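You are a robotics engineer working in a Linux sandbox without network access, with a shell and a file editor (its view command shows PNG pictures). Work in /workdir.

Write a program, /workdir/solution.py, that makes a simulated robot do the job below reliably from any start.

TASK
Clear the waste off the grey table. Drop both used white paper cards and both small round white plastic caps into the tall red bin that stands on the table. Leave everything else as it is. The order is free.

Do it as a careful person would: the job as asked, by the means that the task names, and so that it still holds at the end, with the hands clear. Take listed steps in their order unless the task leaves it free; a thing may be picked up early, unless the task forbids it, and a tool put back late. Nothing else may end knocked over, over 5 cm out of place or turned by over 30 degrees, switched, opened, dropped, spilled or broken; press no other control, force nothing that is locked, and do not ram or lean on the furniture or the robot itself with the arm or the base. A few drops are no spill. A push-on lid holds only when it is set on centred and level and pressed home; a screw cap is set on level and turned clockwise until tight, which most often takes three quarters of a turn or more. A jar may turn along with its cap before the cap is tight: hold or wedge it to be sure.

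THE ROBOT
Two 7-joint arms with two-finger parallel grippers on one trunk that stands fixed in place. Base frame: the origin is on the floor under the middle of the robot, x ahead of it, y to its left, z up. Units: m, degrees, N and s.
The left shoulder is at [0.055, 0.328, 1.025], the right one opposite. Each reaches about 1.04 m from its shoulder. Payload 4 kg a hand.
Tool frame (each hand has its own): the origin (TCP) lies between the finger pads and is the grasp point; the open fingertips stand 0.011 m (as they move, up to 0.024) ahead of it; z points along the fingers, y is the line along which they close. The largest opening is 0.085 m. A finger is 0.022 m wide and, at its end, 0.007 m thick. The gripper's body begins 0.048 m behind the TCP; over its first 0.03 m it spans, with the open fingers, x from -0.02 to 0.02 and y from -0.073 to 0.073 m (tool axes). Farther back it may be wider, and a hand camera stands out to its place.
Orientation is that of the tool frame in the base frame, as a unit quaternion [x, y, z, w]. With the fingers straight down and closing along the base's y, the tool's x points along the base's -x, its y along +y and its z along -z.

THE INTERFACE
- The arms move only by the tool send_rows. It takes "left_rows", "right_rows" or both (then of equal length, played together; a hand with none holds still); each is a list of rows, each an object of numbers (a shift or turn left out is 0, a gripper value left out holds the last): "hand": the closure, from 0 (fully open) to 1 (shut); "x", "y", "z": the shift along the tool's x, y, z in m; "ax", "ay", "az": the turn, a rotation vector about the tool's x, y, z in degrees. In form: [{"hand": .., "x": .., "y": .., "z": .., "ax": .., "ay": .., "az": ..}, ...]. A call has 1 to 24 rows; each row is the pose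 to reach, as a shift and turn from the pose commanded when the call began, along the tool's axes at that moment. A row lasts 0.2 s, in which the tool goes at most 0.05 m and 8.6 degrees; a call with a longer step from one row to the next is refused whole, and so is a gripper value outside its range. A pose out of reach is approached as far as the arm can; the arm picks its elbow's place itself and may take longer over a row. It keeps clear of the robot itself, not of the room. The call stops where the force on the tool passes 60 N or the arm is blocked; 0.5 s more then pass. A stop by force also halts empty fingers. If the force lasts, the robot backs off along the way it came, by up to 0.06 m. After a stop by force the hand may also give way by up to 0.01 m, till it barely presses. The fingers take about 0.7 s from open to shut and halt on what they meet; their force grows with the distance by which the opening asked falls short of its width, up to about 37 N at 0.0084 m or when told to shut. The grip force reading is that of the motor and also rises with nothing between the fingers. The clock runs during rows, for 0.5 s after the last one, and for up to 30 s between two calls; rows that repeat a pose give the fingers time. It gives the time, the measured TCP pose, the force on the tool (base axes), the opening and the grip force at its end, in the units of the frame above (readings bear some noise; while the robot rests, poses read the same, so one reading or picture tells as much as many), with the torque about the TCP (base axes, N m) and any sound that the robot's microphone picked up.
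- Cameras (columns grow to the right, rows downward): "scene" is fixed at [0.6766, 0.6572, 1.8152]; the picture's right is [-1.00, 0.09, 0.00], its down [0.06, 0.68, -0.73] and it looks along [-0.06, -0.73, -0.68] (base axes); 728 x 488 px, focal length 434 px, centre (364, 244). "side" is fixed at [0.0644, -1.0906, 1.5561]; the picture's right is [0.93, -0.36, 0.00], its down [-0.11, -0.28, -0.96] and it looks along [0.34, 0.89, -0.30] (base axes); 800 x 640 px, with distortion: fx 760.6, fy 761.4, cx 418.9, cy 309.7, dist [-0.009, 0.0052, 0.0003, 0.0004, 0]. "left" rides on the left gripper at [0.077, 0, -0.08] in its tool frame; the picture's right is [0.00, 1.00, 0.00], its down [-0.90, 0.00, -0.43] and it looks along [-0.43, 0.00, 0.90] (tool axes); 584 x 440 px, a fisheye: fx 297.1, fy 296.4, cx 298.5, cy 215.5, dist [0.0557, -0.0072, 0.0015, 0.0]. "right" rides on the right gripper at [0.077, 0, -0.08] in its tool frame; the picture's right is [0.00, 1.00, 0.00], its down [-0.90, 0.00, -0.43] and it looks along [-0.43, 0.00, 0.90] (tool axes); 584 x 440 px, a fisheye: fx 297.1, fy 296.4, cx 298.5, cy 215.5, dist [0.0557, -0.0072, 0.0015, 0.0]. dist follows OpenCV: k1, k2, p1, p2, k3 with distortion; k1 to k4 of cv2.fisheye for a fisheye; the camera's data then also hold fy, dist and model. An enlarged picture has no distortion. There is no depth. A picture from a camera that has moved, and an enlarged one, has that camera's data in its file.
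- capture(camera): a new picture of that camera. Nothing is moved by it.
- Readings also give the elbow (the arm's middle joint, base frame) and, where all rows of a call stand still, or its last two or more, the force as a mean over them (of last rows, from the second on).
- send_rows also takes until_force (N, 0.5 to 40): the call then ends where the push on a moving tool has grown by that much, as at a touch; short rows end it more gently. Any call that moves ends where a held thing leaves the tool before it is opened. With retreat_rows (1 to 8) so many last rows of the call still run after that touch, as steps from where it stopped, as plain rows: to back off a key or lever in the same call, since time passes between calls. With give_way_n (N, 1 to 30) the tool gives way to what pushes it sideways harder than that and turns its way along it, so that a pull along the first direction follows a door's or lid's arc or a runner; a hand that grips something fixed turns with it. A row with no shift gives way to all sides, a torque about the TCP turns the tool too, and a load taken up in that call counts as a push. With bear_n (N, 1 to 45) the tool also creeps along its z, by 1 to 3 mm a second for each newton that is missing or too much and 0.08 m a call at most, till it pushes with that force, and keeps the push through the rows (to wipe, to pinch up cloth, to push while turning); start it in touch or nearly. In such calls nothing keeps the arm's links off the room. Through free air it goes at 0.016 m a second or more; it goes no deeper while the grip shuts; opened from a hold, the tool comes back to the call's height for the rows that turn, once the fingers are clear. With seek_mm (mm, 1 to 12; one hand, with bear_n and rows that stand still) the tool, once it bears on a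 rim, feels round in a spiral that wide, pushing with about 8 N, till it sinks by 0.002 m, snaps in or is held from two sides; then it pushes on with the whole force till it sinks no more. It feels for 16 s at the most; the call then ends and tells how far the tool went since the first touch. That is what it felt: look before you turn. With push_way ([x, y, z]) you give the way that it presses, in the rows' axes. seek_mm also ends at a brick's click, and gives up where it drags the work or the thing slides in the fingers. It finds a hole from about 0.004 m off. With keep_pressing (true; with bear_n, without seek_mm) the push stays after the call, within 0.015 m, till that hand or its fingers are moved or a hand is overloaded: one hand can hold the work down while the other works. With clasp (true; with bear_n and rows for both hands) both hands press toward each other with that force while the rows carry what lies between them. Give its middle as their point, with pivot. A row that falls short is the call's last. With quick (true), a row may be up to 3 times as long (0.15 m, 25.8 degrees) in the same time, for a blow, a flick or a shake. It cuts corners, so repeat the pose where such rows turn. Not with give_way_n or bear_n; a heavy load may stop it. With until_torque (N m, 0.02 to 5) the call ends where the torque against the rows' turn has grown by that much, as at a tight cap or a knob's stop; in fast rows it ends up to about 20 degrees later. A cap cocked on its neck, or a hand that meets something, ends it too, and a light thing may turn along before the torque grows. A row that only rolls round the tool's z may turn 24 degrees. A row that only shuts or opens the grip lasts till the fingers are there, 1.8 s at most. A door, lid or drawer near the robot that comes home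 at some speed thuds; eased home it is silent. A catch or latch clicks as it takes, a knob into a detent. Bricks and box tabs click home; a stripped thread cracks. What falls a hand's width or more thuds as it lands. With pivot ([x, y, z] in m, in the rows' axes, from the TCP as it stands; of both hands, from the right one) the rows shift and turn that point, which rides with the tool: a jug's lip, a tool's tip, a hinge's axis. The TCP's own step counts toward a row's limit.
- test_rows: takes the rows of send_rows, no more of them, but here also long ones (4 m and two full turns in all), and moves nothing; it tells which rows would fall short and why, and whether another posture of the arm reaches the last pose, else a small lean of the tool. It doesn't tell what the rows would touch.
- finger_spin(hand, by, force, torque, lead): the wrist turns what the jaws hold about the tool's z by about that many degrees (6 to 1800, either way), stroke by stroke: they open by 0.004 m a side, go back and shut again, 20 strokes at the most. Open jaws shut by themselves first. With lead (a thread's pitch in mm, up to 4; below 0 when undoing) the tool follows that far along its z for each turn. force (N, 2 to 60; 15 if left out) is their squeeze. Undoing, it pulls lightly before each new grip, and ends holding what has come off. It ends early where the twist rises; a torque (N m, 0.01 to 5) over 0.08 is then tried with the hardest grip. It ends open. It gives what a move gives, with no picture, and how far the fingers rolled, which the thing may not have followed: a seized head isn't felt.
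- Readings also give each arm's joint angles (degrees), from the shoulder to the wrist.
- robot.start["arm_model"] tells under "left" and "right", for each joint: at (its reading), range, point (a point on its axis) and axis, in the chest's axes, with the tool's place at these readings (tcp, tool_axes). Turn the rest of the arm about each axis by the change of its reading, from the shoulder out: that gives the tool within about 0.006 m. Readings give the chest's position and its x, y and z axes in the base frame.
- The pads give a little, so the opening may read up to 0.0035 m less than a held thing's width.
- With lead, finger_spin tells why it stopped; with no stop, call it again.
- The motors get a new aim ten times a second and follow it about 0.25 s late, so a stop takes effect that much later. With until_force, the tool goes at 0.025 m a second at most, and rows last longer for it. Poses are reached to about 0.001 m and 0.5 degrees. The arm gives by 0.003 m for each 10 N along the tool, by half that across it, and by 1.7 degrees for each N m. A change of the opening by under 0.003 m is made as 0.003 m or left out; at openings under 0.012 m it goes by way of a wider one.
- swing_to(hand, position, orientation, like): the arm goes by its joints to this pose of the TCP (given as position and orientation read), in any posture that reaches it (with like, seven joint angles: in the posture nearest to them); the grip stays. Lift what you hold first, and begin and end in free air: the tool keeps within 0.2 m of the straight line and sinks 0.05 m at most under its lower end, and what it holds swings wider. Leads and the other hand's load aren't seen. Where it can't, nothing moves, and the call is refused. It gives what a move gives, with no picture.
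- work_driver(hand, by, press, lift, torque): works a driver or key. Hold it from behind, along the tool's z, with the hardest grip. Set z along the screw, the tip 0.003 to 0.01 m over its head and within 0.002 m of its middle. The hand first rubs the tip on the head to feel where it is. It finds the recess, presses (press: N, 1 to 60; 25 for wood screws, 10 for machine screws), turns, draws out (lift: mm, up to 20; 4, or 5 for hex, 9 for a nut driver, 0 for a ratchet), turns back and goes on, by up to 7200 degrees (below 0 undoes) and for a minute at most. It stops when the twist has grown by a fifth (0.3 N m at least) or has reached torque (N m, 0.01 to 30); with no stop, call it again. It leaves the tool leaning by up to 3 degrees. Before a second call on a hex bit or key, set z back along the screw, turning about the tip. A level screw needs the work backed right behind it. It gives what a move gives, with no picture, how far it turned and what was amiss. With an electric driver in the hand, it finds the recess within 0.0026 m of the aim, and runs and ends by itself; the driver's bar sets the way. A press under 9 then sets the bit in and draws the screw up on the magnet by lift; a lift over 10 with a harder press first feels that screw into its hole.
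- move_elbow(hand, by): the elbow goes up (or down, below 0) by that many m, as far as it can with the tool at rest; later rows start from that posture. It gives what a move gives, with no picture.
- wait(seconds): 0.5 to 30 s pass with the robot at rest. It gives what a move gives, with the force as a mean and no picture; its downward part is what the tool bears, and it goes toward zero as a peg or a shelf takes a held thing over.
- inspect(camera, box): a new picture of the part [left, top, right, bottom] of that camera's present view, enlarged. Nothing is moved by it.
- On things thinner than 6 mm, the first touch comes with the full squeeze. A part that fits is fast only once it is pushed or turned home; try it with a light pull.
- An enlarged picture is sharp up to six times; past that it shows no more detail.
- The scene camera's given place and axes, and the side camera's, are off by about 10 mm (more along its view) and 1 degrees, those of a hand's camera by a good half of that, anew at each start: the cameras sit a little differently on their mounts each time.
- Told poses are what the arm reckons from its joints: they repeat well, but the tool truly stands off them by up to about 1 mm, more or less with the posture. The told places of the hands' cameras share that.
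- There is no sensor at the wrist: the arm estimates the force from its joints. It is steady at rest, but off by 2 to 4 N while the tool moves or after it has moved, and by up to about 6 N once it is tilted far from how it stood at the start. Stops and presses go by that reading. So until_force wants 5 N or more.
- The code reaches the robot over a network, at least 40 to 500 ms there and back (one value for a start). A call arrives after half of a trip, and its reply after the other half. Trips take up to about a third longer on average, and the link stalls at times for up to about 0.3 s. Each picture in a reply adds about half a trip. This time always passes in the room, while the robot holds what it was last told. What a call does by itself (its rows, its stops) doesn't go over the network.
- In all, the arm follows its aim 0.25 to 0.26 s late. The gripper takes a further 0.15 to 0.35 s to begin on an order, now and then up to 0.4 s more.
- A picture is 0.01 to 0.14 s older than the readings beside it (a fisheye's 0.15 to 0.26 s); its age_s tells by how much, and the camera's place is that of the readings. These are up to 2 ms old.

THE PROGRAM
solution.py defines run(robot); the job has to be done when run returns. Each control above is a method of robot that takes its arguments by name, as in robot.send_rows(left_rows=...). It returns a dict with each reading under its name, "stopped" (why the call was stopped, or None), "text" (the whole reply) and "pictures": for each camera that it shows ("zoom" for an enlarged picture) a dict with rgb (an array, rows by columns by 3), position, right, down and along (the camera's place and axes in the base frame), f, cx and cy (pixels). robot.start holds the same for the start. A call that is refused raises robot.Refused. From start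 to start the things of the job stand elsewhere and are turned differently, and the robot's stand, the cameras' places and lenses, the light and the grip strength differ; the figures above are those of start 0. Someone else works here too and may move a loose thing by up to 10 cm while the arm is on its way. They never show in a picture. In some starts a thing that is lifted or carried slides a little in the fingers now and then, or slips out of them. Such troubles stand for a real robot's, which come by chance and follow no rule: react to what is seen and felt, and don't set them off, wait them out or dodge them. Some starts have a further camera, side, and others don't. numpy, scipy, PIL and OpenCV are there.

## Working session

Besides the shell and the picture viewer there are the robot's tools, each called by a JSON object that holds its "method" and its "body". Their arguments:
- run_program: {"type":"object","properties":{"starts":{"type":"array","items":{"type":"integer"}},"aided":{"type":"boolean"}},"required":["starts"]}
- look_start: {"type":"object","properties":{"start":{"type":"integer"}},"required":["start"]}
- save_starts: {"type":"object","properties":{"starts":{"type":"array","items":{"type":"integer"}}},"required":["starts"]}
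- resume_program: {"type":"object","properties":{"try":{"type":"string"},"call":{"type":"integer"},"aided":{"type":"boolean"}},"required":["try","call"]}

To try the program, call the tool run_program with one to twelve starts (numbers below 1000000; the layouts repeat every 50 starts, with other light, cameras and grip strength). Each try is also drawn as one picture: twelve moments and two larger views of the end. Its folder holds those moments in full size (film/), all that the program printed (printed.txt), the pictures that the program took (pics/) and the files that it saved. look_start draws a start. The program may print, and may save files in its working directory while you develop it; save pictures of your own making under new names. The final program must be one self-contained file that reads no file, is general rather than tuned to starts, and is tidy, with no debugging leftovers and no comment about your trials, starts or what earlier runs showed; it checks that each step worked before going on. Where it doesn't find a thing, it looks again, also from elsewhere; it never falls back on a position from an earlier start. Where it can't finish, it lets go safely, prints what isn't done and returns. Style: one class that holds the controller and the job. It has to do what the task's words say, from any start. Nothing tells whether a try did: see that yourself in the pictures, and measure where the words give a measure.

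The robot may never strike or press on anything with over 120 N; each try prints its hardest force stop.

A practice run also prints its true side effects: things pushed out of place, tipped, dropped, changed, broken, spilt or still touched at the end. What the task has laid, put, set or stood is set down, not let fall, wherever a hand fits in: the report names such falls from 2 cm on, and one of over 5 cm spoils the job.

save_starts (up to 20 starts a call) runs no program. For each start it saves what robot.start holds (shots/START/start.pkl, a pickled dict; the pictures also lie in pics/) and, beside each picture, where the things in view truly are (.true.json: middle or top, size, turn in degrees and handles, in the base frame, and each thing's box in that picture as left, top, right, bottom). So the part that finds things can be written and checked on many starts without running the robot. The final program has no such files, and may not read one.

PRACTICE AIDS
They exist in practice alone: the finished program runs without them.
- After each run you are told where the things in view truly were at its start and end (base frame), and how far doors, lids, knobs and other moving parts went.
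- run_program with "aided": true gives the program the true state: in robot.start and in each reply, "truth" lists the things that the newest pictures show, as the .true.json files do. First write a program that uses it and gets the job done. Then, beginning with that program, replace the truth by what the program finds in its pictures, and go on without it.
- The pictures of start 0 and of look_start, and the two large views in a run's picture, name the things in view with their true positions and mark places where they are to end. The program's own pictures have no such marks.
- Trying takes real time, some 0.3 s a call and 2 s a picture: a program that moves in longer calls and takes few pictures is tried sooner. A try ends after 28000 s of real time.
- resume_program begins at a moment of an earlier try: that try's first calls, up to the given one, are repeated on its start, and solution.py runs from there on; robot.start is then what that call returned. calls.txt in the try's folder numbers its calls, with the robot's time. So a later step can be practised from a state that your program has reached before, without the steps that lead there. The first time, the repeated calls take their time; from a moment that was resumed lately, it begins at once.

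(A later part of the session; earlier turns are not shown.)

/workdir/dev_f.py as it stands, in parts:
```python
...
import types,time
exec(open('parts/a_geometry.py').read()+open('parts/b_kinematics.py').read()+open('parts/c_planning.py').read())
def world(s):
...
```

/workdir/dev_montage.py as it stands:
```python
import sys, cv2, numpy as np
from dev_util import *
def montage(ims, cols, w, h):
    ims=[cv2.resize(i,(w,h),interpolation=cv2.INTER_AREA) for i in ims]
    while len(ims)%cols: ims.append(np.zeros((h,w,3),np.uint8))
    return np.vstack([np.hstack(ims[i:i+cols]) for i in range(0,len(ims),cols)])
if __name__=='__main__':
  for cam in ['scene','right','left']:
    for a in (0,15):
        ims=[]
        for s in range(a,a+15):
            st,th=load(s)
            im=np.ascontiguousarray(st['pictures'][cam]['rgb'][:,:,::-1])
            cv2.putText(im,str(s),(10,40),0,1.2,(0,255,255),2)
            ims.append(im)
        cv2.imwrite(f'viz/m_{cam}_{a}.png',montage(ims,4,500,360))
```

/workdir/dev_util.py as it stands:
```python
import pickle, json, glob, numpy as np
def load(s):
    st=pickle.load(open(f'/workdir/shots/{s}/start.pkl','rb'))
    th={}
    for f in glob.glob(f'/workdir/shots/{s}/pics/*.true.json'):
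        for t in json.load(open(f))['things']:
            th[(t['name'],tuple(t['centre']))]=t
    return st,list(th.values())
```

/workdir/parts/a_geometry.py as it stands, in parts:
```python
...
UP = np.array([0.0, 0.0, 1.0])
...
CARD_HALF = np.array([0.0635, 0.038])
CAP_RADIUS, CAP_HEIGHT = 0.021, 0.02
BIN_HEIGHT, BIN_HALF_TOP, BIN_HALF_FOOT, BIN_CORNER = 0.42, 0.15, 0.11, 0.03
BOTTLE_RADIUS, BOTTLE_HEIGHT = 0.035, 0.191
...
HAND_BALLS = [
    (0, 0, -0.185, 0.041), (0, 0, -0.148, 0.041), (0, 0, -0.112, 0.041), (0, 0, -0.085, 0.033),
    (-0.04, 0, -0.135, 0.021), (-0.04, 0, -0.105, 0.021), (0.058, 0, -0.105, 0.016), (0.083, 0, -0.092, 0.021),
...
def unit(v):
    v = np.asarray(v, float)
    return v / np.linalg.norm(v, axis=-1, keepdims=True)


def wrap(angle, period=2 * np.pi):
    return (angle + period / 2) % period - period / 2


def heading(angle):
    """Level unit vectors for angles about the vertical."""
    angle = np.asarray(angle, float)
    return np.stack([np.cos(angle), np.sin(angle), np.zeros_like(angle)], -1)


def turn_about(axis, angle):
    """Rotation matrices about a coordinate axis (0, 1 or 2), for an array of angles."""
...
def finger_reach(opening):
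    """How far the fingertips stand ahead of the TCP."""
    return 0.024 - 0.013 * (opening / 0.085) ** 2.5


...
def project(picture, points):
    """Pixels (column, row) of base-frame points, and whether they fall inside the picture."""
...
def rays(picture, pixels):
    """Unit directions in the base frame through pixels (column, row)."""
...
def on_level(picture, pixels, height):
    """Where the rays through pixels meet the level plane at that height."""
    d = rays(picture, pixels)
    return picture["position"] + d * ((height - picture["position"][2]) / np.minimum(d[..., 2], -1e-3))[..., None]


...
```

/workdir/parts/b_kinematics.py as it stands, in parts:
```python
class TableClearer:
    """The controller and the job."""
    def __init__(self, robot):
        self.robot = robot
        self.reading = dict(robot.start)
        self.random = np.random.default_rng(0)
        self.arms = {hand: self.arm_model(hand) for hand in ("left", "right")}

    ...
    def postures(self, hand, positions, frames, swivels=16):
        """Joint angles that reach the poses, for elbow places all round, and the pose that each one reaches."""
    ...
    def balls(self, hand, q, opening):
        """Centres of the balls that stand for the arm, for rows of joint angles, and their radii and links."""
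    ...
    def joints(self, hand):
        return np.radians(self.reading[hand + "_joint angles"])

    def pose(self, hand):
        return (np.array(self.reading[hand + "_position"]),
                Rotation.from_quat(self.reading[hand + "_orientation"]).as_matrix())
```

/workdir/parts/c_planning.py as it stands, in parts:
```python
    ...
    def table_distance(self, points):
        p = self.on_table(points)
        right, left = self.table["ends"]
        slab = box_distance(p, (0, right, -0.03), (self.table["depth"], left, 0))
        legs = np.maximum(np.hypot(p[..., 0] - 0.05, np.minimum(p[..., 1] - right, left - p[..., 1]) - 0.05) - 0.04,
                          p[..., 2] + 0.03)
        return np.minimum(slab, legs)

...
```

```bash
cd /workdir
cat > parts/e_seeing.py <<'E'

    # ------------------------------------------------------------------ pictures

    def add_view(self, camera, picture):
        """Keeps a picture, with the mask of what the robot's own arms leave free of it."""
        view = dict(picture, camera=camera, told={k: picture[k] for k in ("position", "right", "down", "along")})
        view["tool"] = self.pose(camera) if camera in self.arms else None
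        self.remount(view)
        view["free"] = self.free_mask(view, {h: (self.joints(h), self.reading[h + "_opening"]) for h in self.arms})
        view["log"] = np.log(cv2.GaussianBlur(picture["rgb"].astype(np.float32), (0, 0), 0.7) + 8)
        self.views.append(view)
        return view

    def remount(self, view, correction=None):
        """Corrects a hand camera's told place by a shift and a turn in the tool's axes."""
        if view["tool"] is not None:
            correction = self.mounts[view["camera"]] if correction is None else correction
            axes = view["tool"][1]
            turn = Rotation.from_rotvec(axes @ correction[3:]).as_matrix()
            view.update({k: turn @ unit(view["told"][k]) for k in ("right", "down", "along")},
                        position=view["told"]["position"] + axes @ correction[:3])

    def free_mask(self, view, postures):
        rows, columns = view["rgb"].shape[:2]
        directions = rays(view, np.stack(np.meshgrid(np.arange(2, columns, 4), np.arange(2, rows, 4)), -1))
        free = directions @ view["along"] > np.cos(1.0)
        for hand, (q, opening) in postures.items():
            centres, radii, links = self.balls(hand, q, opening)
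            foot = np.linspace([*self.arms[hand]["points"][0, :2], 0.76], self.arms[hand]["points"][0], 4)
            d = np.vstack([centres[0], foot]) - view["position"]
            span = np.linalg.norm(d, axis=1)
            radii = np.append(radii, [0.05] * 4) + (0.004 if view["tool"] is not None else 0.02)
            apart = span > 0.05
            sight = np.sqrt(np.maximum(1 - (radii / span)[apart] ** 2, 0))
            free &= (directions @ unit(d[apart]).T < sight).all(-1)
        return cv2.resize(free.astype(np.uint8), (columns, rows), interpolation=cv2.INTER_NEAREST)

    @staticmethod
    def red_mask(view):
        log = view["log"]
        red = (log[..., 0] - np.maximum(log[..., 1], log[..., 2]) > 0.5) & (view["rgb"][..., 0] > 20)
        return cv2.morphologyEx(red.astype(np.uint8), cv2.MORPH_OPEN, np.ones((3, 3), np.uint8))

    # ------------------------------------------------------------------ the bin

    def bin_outline(self, view):
        """Sight lines along the border of the big red shape in a view, or None."""
        count, labels, stats, _ = cv2.connectedComponentsWithStats(self.red_mask(view))
        areas = stats[1:, cv2.CC_STAT_AREA]
        if count < 2 or areas.max() < 2500:
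            return None
        shape = np.isin(labels, 1 + np.flatnonzero(areas > max(1500, 0.1 * areas.max()))).astype(np.uint8)
        border = np.vstack(cv2.findContours(shape, cv2.RETR_EXTERNAL, cv2.CHAIN_APPROX_NONE)[0])[::6, 0]
        inside = cv2.erode(view["free"], np.ones((7, 7), np.uint8), borderValue=0)
        border = border[inside[border[:, 1], border[:, 0]] > 0]
        return rays(view, border) if len(border) > 15 else None

    def bin_misses(self, guess, origins, directions):
        """By how much each sight line passes the bin (x, y, z, yaw) by; below 0 if it cuts through it."""
        turn = turn_about(2, guess[3])
        o, d = (origins - guess[:3]) @ turn, directions @ turn

        def outside(t):
            p = o + t[:, None] * d
            half = BIN_HALF_FOOT + (BIN_HALF_TOP - BIN_HALF_FOOT) * p[:, 2] / BIN_HEIGHT - BIN_CORNER
            a, b = np.abs(p[:, 0]) - half, np.abs(p[:, 1]) - half
            side = np.hypot(np.maximum(a, 0), np.maximum(b, 0)) + np.minimum(np.maximum(a, b), 0) - BIN_CORNER
            return np.maximum(side, np.maximum(-p[:, 2], p[:, 2] - BIN_HEIGHT))

        near, far = np.zeros(len(o)), np.full(len(o), 3.0)
        for _ in range(20):
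            middle = (near + far) / 2
            rising = outside(middle + 1e-4) > outside(middle)
            near, far = np.where(rising, near, middle), np.where(rising, middle, far)
        return outside(near)

    def fit_bin(self, views, guesses, height=None):
        """The bin (x, y, z, yaw) that best fits the red outlines, and the share of them that it explains."""
        outlines = [(v, o) for v, o in ((v, self.bin_outline(v)) for v in views) if o is not None]
        if not outlines:
            return None, 0.0
        directions = np.vstack([o for _, o in outlines])
        origins = np.vstack([np.tile(v["position"], (len(o), 1)) for v, o in outlines])
        spread = np.concatenate([np.full(len(o), 0.012 if v["tool"] is None else 0.005) for v, o in outlines])

        def misfit(guess, anchor):
            misses = self.bin_misses(guess, origins, directions) / spread
            level = [] if height is None else [(guess[2] - height) / 0.0005]
            return np.concatenate([np.where(misses < 0, -np.log1p(np.abs(misses)), misses), level,
                                   (guess - anchor) / [0.1, 0.1, 0.1, 1.0]])

        fits = [optimize.least_squares(misfit, g, args=(np.array(g),), loss="soft_l1", x_scale=[1, 1, 1, 5],
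                                       diff_step=1e-4, max_nfev=25) for g in guesses]
        best = min(fits, key=lambda fit: fit.cost)
        return best.x, np.mean(np.abs(best.fun[:len(spread)]) < 1)

    def find_bin(self, views):
        """A first fit of the bin, from where the sight lines to the red shapes come together."""
        guesses = []
        for view in views:
            outline = self.bin_outline(view)
            if outline is not None and view["tool"] is None:
                middle = unit(outline.mean(0))
                width = np.arccos(np.clip(outline @ middle, -1, 1)).mean()
                foot = view["position"] + middle * 0.21 / np.tan(width) - UP * 0.55 * BIN_HEIGHT
                guesses += [[*foot, yaw] for yaw in (0.0, 0.52, 1.05)]
        return self.fit_bin(views, guesses) if guesses else (None, 0.0)
E
python3 - <<'E'
s=open('/workdir/parts/b_kinematics.py').read()
s=s.replace("        self.arms = {","        self.views = []\n        self.mounts = {\"left\": np.zeros(6), \"right\": np.zeros(6)}\n        self.arms = {")
open('/workdir/parts/b_kinematics.py','w').write(s)
s=open('/workdir/parts/a_geometry.py').read()
s=s.replace("0.024 - 0.013 * (opening / 0.085) ** 2.5","0.0246 - 0.0133 * (opening / 0.085) ** 3")
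open('/workdir/parts/a_geometry.py','w').write(s)
E
cat > dev_all.py <<'E'
from dev_montage import *
import types,time,glob
np.set_printoptions(precision=4,suppress=True,linewidth=170)
exec(''.join(open(f).read() for f in sorted(glob.glob('/workdir/parts/*.py'))))
def begin(s,cams=None):
    st,th=load(s);T=TableClearer(types.SimpleNamespace(start=st))
    for c,p in st['pictures'].items():
        if cams is None or c in cams: T.add_view(c,p)
    return T,th
def get(th,n): return [t for t in th if t['name']==n]
E
cat > dev_b.py <<'E'
from dev_all import *
for s in range(30):
  out=[]
  for cams in (None,('scene','left','right')):
    T,th=begin(s,cams);b=get(th,'scrap bin')[0];t=time.time()
    g,sh=T.find_bin(T.views)
    out.append('%s %5.1f %.2f %.1fs'%(((g[:3]-[*b['centre'][:2],0.84])*1000).round().astype(int),wrap(np.degrees(g[3])-b['yaw'],90),sh,time.time()-t))
  print(s,' | '.join(out))
E
python3 dev_b.py
```

```text
0 [ -3 -16  -9]  -3.9 0.56 0.5s | [-27  25   8] -16.4 0.48 0.2s
1 [-10 -15   6]   4.4 0.68 0.4s | [-14  -8   7]   6.6 0.65 0.2s
2 [-22 -29   7]   2.3 0.85 0.4s | [-25 -28   7]   5.0 0.83 0.2s
3 [ 25   2 -11]  -8.1 0.60 0.4s | [  9 -35  51]   4.1 0.86 0.2s
4 [-10  11   1]   4.3 0.65 0.5s | [-12  16   2]   2.1 0.64 0.3s
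5 [-6  5 -7]   1.4 0.67 0.5s | [ -6   4 -14]   2.4 0.61 0.2s
6 [-17 -14   6]   0.2 0.97 0.5s | [-18 -14   7]   0.5 0.94 0.3s
7 [-2 -3  0]   2.7 0.79 0.4s | [ 0  3 -9]   2.8 0.84 0.3s
8 [-11 -17  -3]  -0.8 0.72 0.5s | [-14 -18 -10]  -1.5 0.87 0.2s
9 [ -9 -15   4]  -1.6 0.80 0.5s | [ -7 -15  -1]  -2.0 0.69 0.2s
10 [-14 -31  -3]   1.2 0.92 0.4s | [ -9 -51  25]   1.1 1.00 0.3s
11 [-50   3  48]   3.6 0.61 0.5s | [-75   7  79]   3.4 0.67 0.3s
12 [-33 -22   7]  14.2 0.62 0.5s | [ -2 -11 -37]   5.5 0.52 0.3s
13 [-27 -11   6]   0.9 0.83 0.4s | [-27  -8   6]   1.1 0.80 0.2s
14 [-28  -9   9]  -0.8 0.79 0.5s | [-29 -11  12]  -0.6 0.72 0.2s
15 [-22 -24  10]   5.5 0.81 0.5s | [-22 -16  -2]   3.5 0.67 0.3s
16 [-14   3 -19]   4.9 0.74 0.5s | [-24  18   0]  -3.9 0.88 0.3s
17 [14 -9  3]  -7.2 0.70 0.4s | [ -7 -34  34]  -0.4 1.00 0.3s
18 [ -7 -14  -1]  -3.2 0.91 0.5s | [-14 -40  26]   0.6 1.00 0.2s
19 [-18  -1  -8]   5.5 0.71 0.5s | [-13  -2  -7]   3.3 0.71 0.2s
20 [-2  7 -2]  -0.0 0.78 0.5s | [-1  5 -6]   3.6 0.75 0.2s
21 [-25 -11  11]   6.2 0.63 0.5s | [-30  -6  16]   3.4 0.43 0.2s
22 [-38   0  22]  -2.2 0.83 0.5s | [-38  -2  23]  -2.9 0.76 0.3s
23 [ 8 -5  4]   0.3 0.88 0.5s | [12 -3  8]  -0.7 0.83 0.2s
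24 [-6 -9 -9]   4.1 0.72 0.5s | [-13  -4  -9]   5.0 0.62 0.2s
25 [ -6 -16  -1]   5.2 0.59 0.5s | [-15  -8   1]   7.3 0.62 0.3s
26 [  1   3 -14]   1.9 0.58 0.6s | [-10  12  -2]   4.1 0.68 0.3s
27 [ -9 -25  22]   3.0 0.87 0.5s | [-15 -23  28]   3.2 0.92 0.2s
28 [-12 -20   5]   1.2 0.75 0.5s | [-26  19  31]   0.5 1.00 0.2s
29 [-11  14   8]  -4.6 0.87 0.5s | [-13   6   0]  -2.6 0.85 0.2s
```

```bash
cd /workdir; cat > dev_b2.py <<'E'
import dev_all as D
from dev_all import *
data=[]
for s in range(30):
    T,th=begin(s);b=get(th,'scrap bin')[0]
    for v in T.views:
        o=T.bin_outline(v)
        if o is not None: data.append((np.array([*b['centre'][:2],0.84,np.radians(b['yaw'])]),v,o,s))
def f(x):
    D.BIN_HALF_FOOT,D.BIN_HALF_TOP,D.BIN_CORNER,D.BIN_HEIGHT=x
    return np.concatenate([T.bin_misses(g,np.tile(v['position'],(len(o),1)),o)/(0.015 if v['tool'] is None else 0.006) for g,v,o,s in data])
r=optimize.least_squares(f,[0.11,0.15,0.03,0.42],loss='cauchy',diff_step=1e-2);print(r.x)
f(r.x)
ims=[]
for g,v,o,s in data:
    if s in (0,11,12) and v['camera']!='left' :
        im=np.ascontiguousarray(v['rgb'][:,:,::-1]); im[v['free']==0]//=2
        m=T.bin_misses(g,np.tile(v['position'],(len(o),1)),o);px,_=project(v,v['position']+o)
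        for p,mm in zip(px,m): cv2.circle(im,tuple(p.astype(int).tolist()),2,(0,255,0) if abs(mm)<0.01 else (255,0,0) if mm<0 else (0,255,255),-1)
        for z,hf in ((0,r.x[0]),(r.x[3],r.x[1])):
            P=np.array([[1,1],[1,-1],[-1,-1],[-1,1],[1,1]])*hf;P=np.vstack([np.linspace(a,b,10) for a,b in zip(P,P[1:])]);P=np.column_stack([P,np.full(len(P),z)])@turn_about(2,g[3]).T+g[:3]
            cv2.polylines(im,[project(v,P)[0].astype(np.int32)],False,(255,255,255),1)
        ims.append(im)
cv2.imwrite('viz/a.png',montage(ims,3,560,400))
E
python3 dev_b2.py
```

```text
[ 0.1176  0.1454 -1.1842  0.4277]
```

View /workdir/viz/a.png

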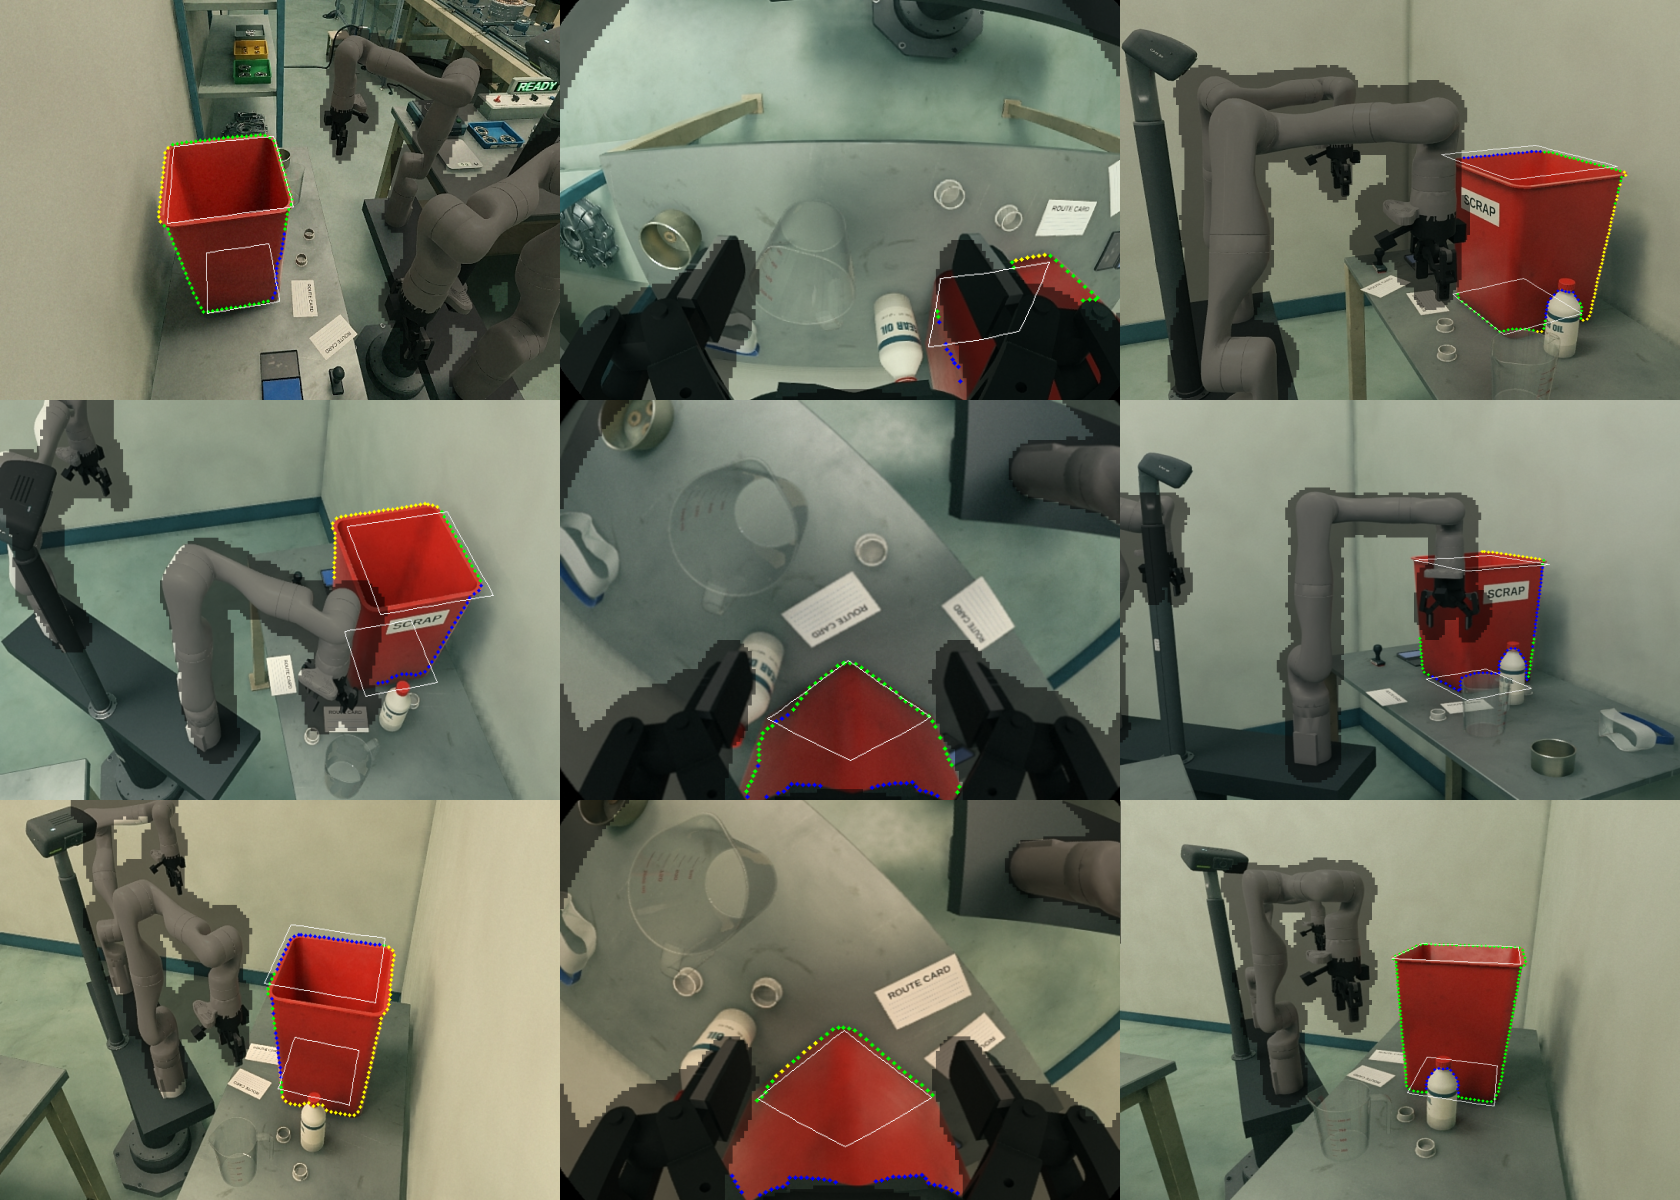

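```bash
cd /workdir; python3 - <<'E'
s=open('parts/a_geometry.py').read()
s=s.replace("0.42, 0.15, 0.11, 0.03","0.42, 0.15, 0.122, 0.025")
s=s.replace("(0, 0, -0.085, 0.033),","(0, -0.014, -0.078, 0.028),\n    (0, 0.014, -0.078, 0.028),")
s=s.replace("CAP_RADIUS,","CARD_THICKNESS = 0.0015\nTABLE_LENGTH, TABLE_DEPTH = 1.2, 0.6\nCAP_RADIUS,")
open('parts/a_geometry.py','w').write(s)
s=open('parts/e_seeing.py').read()
a=s.index("    def fit_bin(");b=s.index("    def find_bin(")
s=s[:a]+'''    def fit_bin(self, views, guesses, height=None):
        """The bin (x, y, z, yaw) that best fits the red outlines, and the share of them that it explains.

        Each view may be aimed a little differently from how it is told, a fixed camera most of all.
        """
        views = [v for v in views if v["outline"] is not None]
        if not views:
            return None, 0.0
        outlines = [rays(v, v["outline"]) for v in views]
        owner = np.concatenate([np.full(len(o), i) for i, o in enumerate(outlines)])
        directions = np.vstack(outlines)
        origins, right, down = (np.array([v[k] for v in views])[owner] for k in ("position", "right", "down"))
        doubt = np.array([0.02 if v["tool"] is None else self.aim_doubt[v["camera"]] for v in views])
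        weight = np.sqrt(np.minimum(25 / np.bincount(owner), 1))[owner]

        def misses(x):
            aim = (x[4:].reshape(-1, 2) * doubt[:, None])[owner]
            return self.bin_misses(x[:4], origins, directions + aim[:, :1] * right + aim[:, 1:] * down) / 0.005

        def misfit(x, anchor):
            m = misses(x)
            m = np.where(m < 0, -np.sqrt(np.log1p(m ** 2)), np.sqrt(2 * np.sqrt(1 + m ** 2) - 2))
            level = (x[2] - anchor[2]) / 0.2 if height is None else (x[2] - height) / 0.0005
            return np.concatenate([m * weight, x[4:], (x[[0, 1, 3]] - anchor[[0, 1, 3]]) / [0.2, 0.2, 1], [level]])

        fits = [optimize.least_squares(misfit, np.append(g, np.zeros(2 * len(views))), args=(np.array(g),),
                                       x_scale="jac", max_nfev=25) for g in guesses]
        best = min(fits, key=lambda fit: fit.cost).x
        return best[:4], np.mean(np.abs(misses(best)) < 1.5)

'''+s[b:]
s=s.replace('''            outline = self.bin_outline(view)
            if outline is not None and view["tool"] is None:
''','''            if view["outline"] is not None and view["tool"] is None:
                outline = rays(view, view["outline"])
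''')
s=s.replace("return rays(view, border) if len(border) > 15 else None","return border if len(border) > 15 else None").replace("Sight lines along the border of the big red","Pixels along the border of the big red")
s=s.replace('''        self.views.append(view)
''','''        view["red"] = self.red_mask(view)
        view["outline"] = self.bin_outline(view)
        view["edges"] = self.edge_pixels(view)
        self.views.append(view)
''').replace("connectedComponentsWithStats(self.red_mask(view))",'connectedComponentsWithStats(view["red"])')
s=s.replace('''        return cv2.resize(free.astype''','''        down = np.minimum(directions[..., 2:], -1e-3)
        low = view["position"] + directions * (0.72 - view["position"][2]) / down
        free &= (np.abs(low[..., 0] - 0.03) > 0.16) | (np.abs(low[..., 1]) > 0.49)
        return cv2.resize(free.astype''')
s=s.replace('''    # ------------------------------------------------------------------ the bin
''','''    @staticmethod
    def edge_pixels(view):
        """Pixels on edges of brightness or tint, however faint, with a one-pixel step along each edge."""
        log = view["log"]
        layers = (cv2.GaussianBlur(log.mean(-1), (0, 0), 0.8), cv2.GaussianBlur(log[..., 1] - log[..., 0], (0, 0), 1.8))
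        slopes = np.array([[cv2.Sobel(layer, cv2.CV_32F, 1 - d, d) for d in (0, 1)] for layer in layers])
        size = np.hypot(slopes[:, 0], slopes[:, 1])
        grain = np.median(size.reshape(2, -1), axis=1)[:, None, None, None]
        slopes = slopes / grain
        dx, dy = np.where(size[0] / grain[0, 0] > 0.8 * size[1] / grain[1, 0], slopes[0], slopes[1])
        edges = cv2.Canny(*(np.clip(100 * d, -32000, 32000).astype(np.int16) for d in (dx, dy)), 200, 330,
                          L2gradient=True)
        kernel = np.ones((7, 7), np.uint8)
        v, u = np.nonzero((edges > 0) & (cv2.erode(view["free"], kernel) > cv2.dilate(view["red"], kernel)))
        xx, xy, yy = (cv2.GaussianBlur(m, (0, 0), 1.5)[v, u] for m in (dx * dx, dx * dy, dy * dy))
        across = 0.5 * np.arctan2(2 * xy, xx - yy)
        return np.column_stack([u, v]).astype(float), np.column_stack([-np.sin(across), np.cos(across)])

    @staticmethod
    def edges_on_level(view, height):
        """A view's edges as if they lay at that height: places, directions and lengths."""
        pixels, steps = view["edges"]
        steep = rays(view, pixels)[:, 2] < -0.25
        places = on_level(view, pixels[steep], height)
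        along = on_level(view, pixels[steep] + steps[steep], height) - places
        return places, unit(along), np.linalg.norm(along, axis=1)

    # ------------------------------------------------------------------ the table

    def line_votes(self, views, height, angle, offsets):
        """Length of edge seen along each of the lines that lie at these offsets in the direction of the angle."""
        normal, step, total = heading(angle), offsets[1] - offsets[0], np.zeros(len(offsets))
        for view in views:
            places, along, lengths = view["on level"]
            fits = np.abs(along @ normal) < 0.12
            votes = np.histogram(places[fits] @ normal, np.append(offsets, offsets[-1] + step) - step / 2,
                                 weights=np.minimum(lengths[fits], 0.003))[0]
            sharp = ndimage.uniform_filter1d(votes, 3) * 3
            ridge = np.maximum(sharp - ndimage.uniform_filter1d(sharp, 21), 0)
            slack = 0.025 if view["tool"] is None else 0.5 * self.aim_doubt[view["camera"]]
            widened = ndimage.maximum_filter1d(ridge, 2 * int(slack / step) + 1)
            total += (0.3 if view["tool"] is None else 1.0) * (widened + ridge) / 2
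        return total

    def fit_table(self, views, height):
        """Finds the table's front edge, the longest straight line between the robot and the bin, and its ends."""
        foot = self.bin["foot"]
        for view in views:
            places, along, lengths = self.edges_on_level(view, height)
            near = np.linalg.norm(places - foot, axis=1) < 1.0
            view["on level"] = places[near], along[near], lengths[near]
        toward = np.arctan2(foot[1], foot[0])
        best = (0.0, 0.0, 0.0)
        for angle in toward + np.radians(np.arange(-40, 40.1, 0.5)):
            offsets = foot @ heading(angle) - np.arange(TABLE_DEPTH - BIN_HALF_FOOT + 0.05, BIN_HALF_FOOT, -0.002)
            votes = self.line_votes(views, height, angle, offsets)
            best = max(best, (votes.max(), angle, offsets[votes.argmax()]))
        length, angle, offset = best
        axes = turn_about(2, angle)
        for view in views:
            inward = view["on level"][0] @ axes[:, 0] - offset
            view["on level"] = [part[(inward > 0) & (inward < TABLE_DEPTH)] for part in view["on level"]]
        offsets = foot @ axes[:, 1] - np.arange(TABLE_LENGTH - 0.1, 0.1, -0.004)
        votes = sum(self.line_votes(views, height, angle + np.pi / 2, offsets + shift) ** 0.5
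                    for shift in (0, TABLE_LENGTH))
        right = offsets[votes.argmax()]
        self.table = {"axes": axes, "origin": offset * axes[:, 0] + height * UP, "ends": (right, right + TABLE_LENGTH)}
        return length

    # ------------------------------------------------------------------ the bin
''')
open('parts/e_seeing.py','w').write(s)
s=open('parts/b_kinematics.py').read()
s=s.replace("        self.arms = {","        self.aim_doubt = {\"left\": 0.015, \"right\": 0.015}\n        self.arms = {")
open('parts/b_kinematics.py','w').write(s)
s=open('parts/c_planning.py').read()
s=s.replace('self.table["depth"]','TABLE_DEPTH')
open('parts/c_planning.py','w').write(s)
E
cat >> dev_all.py <<'E'
def true_table(th):
    b=get(th,'bottle cap')
    if not b: return np.radians(-45),0.48,-0.81
    yaw=np.radians(b[0]['yaw']+90);bc=np.array(b[0]['centre'])@turn_about(2,yaw)
    return yaw,bc[0]-0.34,bc[1]-0.51
E
cat > dev_b.py <<'E'
from dev_all import *
for s in range(30):
  out=[]
  for cams in (None,('scene','left','right')):
    T,th=begin(s,cams);b=get(th,'scrap bin')[0];t=time.time()
    g,sh=T.find_bin(T.views);T.bin={'foot':g[:3],'yaw':g[3]}
    L=T.fit_table(T.views,g[2]);a,o,r=true_table(th);A=T.table['axes']
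    out.append('%-14s %5.1f %.2f edge %.1f %3d end %4d L %.2f %.1fs'%(((g[:3]-[*b['centre'][:2],0.84])*1000).round().astype(int),wrap(np.degrees(g[3])-b['yaw'],90),sh,np.degrees(np.arctan2(A[1,0],A[0,0])-a),1000*(T.table['origin']@A[:,0]-o),1000*(T.table['ends'][0]-r),L,time.time()-t))
  print('%2d'%s,' | '.join(out))
E
python3 dev_b.py
```

```text
 0 [1 5 7]          2.2 0.85 edge -0.2   7 end    7 L 0.98 1.5s | [-23   0  27]    2.8 0.91 edge 0.4  -3 end   -8 L 0.99 0.7s
 1 [-15   0  18]   -0.3 0.98 edge -0.4  11 end   -2 L 1.23 1.7s | [-25   6  48]  -10.2 0.75 edge -0.5   0 end  -12 L 1.12 0.6s
 2 [-74 -11  70]    9.9 0.72 edge 0.2  -1 end    5 L 1.13 1.6s | [-56 -25  50]    8.3 0.77 edge 0.3   2 end    1 L 0.93 0.7s
 3 [-1  1 43]       1.8 0.94 edge 0.4   1 end   -2 L 1.24 1.3s | [ -6 -23  51]    8.9 0.71 edge 0.2  -2 end   -3 L 1.29 0.6s
 4 [-12   5  13]   -1.2 0.83 edge 0.2  13 end    6 L 1.03 1.5s | [-25   6  21]   -1.7 0.75 edge 0.1  14 end   12 L 0.86 0.5s
 5 [-4 -1 14]      -1.0 0.91 edge -0.0  25 end  -24 L 0.95 1.5s | [-3  1 13]      -0.9 0.84 edge 0.6  24 end  -32 L 0.73 0.5s
 6 [-20  20  21]    2.0 0.98 edge 0.0   9 end  -71 L 1.20 1.4s | [-18  13  17]    1.8 0.95 edge 0.0  11 end    2 L 1.08 0.7s
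 7 [-2 -5 -2]       1.2 0.90 edge 0.6  16 end    3 L 1.15 1.5s | [-21   1  11]    0.9 0.86 edge 0.7  10 end    1 L 1.10 0.5s
 8 [-4 -7 -5]      -0.9 0.96 edge 0.1  17 end    6 L 0.87 1.5s | [-20  41  43]   -0.7 0.92 edge 0.5   9 end  -53 L 0.60 0.5s
 9 [-23  -9  18]    0.4 0.73 edge -0.3  24 end   17 L 0.77 1.2s | [-53 -31  57]   -4.3 0.59 edge -0.4  27 end  -86 L 0.68 0.4s
10 [-10 -24  11]   -0.5 0.87 edge -0.2   9 end    7 L 1.20 0.9s | [-16 -20  28]    2.4 0.99 edge -0.4   3 end    6 L 1.11 0.4s
11 [8 9 6]          2.2 0.86 edge -0.3  26 end   36 L 0.69 1.5s | [1 6 2]          1.7 0.95 edge -0.3  25 end  233 L 0.59 0.5s
12 [-18   5  24]    1.3 0.86 edge -0.5  22 end  479 L 0.73 1.6s | [-41  -2  45]    0.4 0.87 edge -0.6  26 end  483 L 0.68 0.6s
13 [-8  1 15]      -1.2 0.75 edge -0.0  22 end  677 L 0.79 1.6s | [-32  -8  25]   -0.8 0.63 edge 0.0  22 end  669 L 0.73 0.5s
14 [-9  4  6]       1.2 0.90 edge 0.8   5 end   -8 L 0.82 1.7s | [-21   7  15]    1.2 0.84 edge 0.6   2 end   -5 L 0.74 0.7s
15 [-9  0 23]       4.6 0.90 edge -0.1   4 end   -7 L 1.00 1.5s | [-32  -7  37]    4.1 0.90 edge 0.3  -2 end  -11 L 0.96 0.7s
16 [-11  -1   6]   -0.6 0.94 edge 0.0  12 end    9 L 1.57 1.4s | [-26 -24  33]   -1.5 0.98 edge 0.3   6 end   -2 L 1.30 0.5s
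17 [ -2 -23  21]    0.3 0.94 edge 0.0   7 end   -3 L 1.03 1.0s | [-12  -9  36]   -0.1 0.94 edge 0.0   1 end   -8 L 0.98 0.4s
18 [-10 -22  18]    1.3 0.98 edge 0.3   5 end  -11 L 1.10 1.1s | [-11  -8  28]    2.0 0.95 edge 0.3   0 end  -12 L 0.94 0.4s
19 [-12   1  15]   -0.5 0.94 edge 0.2   8 end   -2 L 1.27 1.6s | [-15  -1  16]   -0.3 0.91 edge 0.0   9 end   -3 L 1.30 0.6s
20 [-26  -3  43]   -1.1 0.92 edge 0.3  25 end   37 L 0.72 1.5s | [-14  -1  18]    0.5 0.94 edge 0.4  22 end   22 L 0.67 0.6s
21 [-27   0  49]    0.5 0.87 edge 0.2  26 end  219 L 0.86 1.4s | [-59  -4  68]   -0.3 0.61 edge -0.1  29 end  270 L 0.72 0.5s
22 [-11   1   4]    1.8 0.88 edge 0.7  12 end  -76 L 0.91 1.4s | [-36  -5  28]    1.8 0.80 edge 0.6  16 end  -27 L 0.68 0.4s
23 [11 -5 12]       0.6 1.00 edge 0.3  11 end   14 L 1.30 1.0s | [10 13 40]       0.7 1.00 edge 0.5   0 end   65 L 1.22 0.4s
24 [-21  -6  24]   -0.9 0.87 edge 0.7   4 end    2 L 1.27 1.9s | [-22 -19  22]    1.9 0.92 edge 0.6   6 end   17 L 1.24 0.6s
25 [-1 -4 14]       0.6 0.98 edge 0.9   9 end   -9 L 1.17 1.8s | [-43  10  44]   -2.7 0.91 edge 0.7  -2 end   -8 L 1.06 0.7s
26 [-10   0   4]    1.4 0.98 edge 0.5  16 end   15 L 1.37 1.7s | [-7  8  6]       1.6 0.96 edge 0.0  17 end   20 L 1.20 0.8s
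27 [-6  3 30]       0.7 0.95 edge -0.3   1 end  -62 L 0.99 1.1s | [-8 10 37]       0.4 0.99 edge 0.2  -3 end    1 L 0.92 0.5s
28 [-6 -5 32]       0.1 0.94 edge 0.5   1 end   -5 L 1.27 1.0s | [-16 -13  32]   -0.8 0.99 edge 0.4  -2 end   -4 L 1.09 0.4s
29 [ -7 -21  13]   -2.7 0.93 edge 0.1   9 end   19 L 1.18 1.4s | [-11 -10   9]   -3.3 0.85 edge -0.1  10 end    9 L 1.12 0.5s
```

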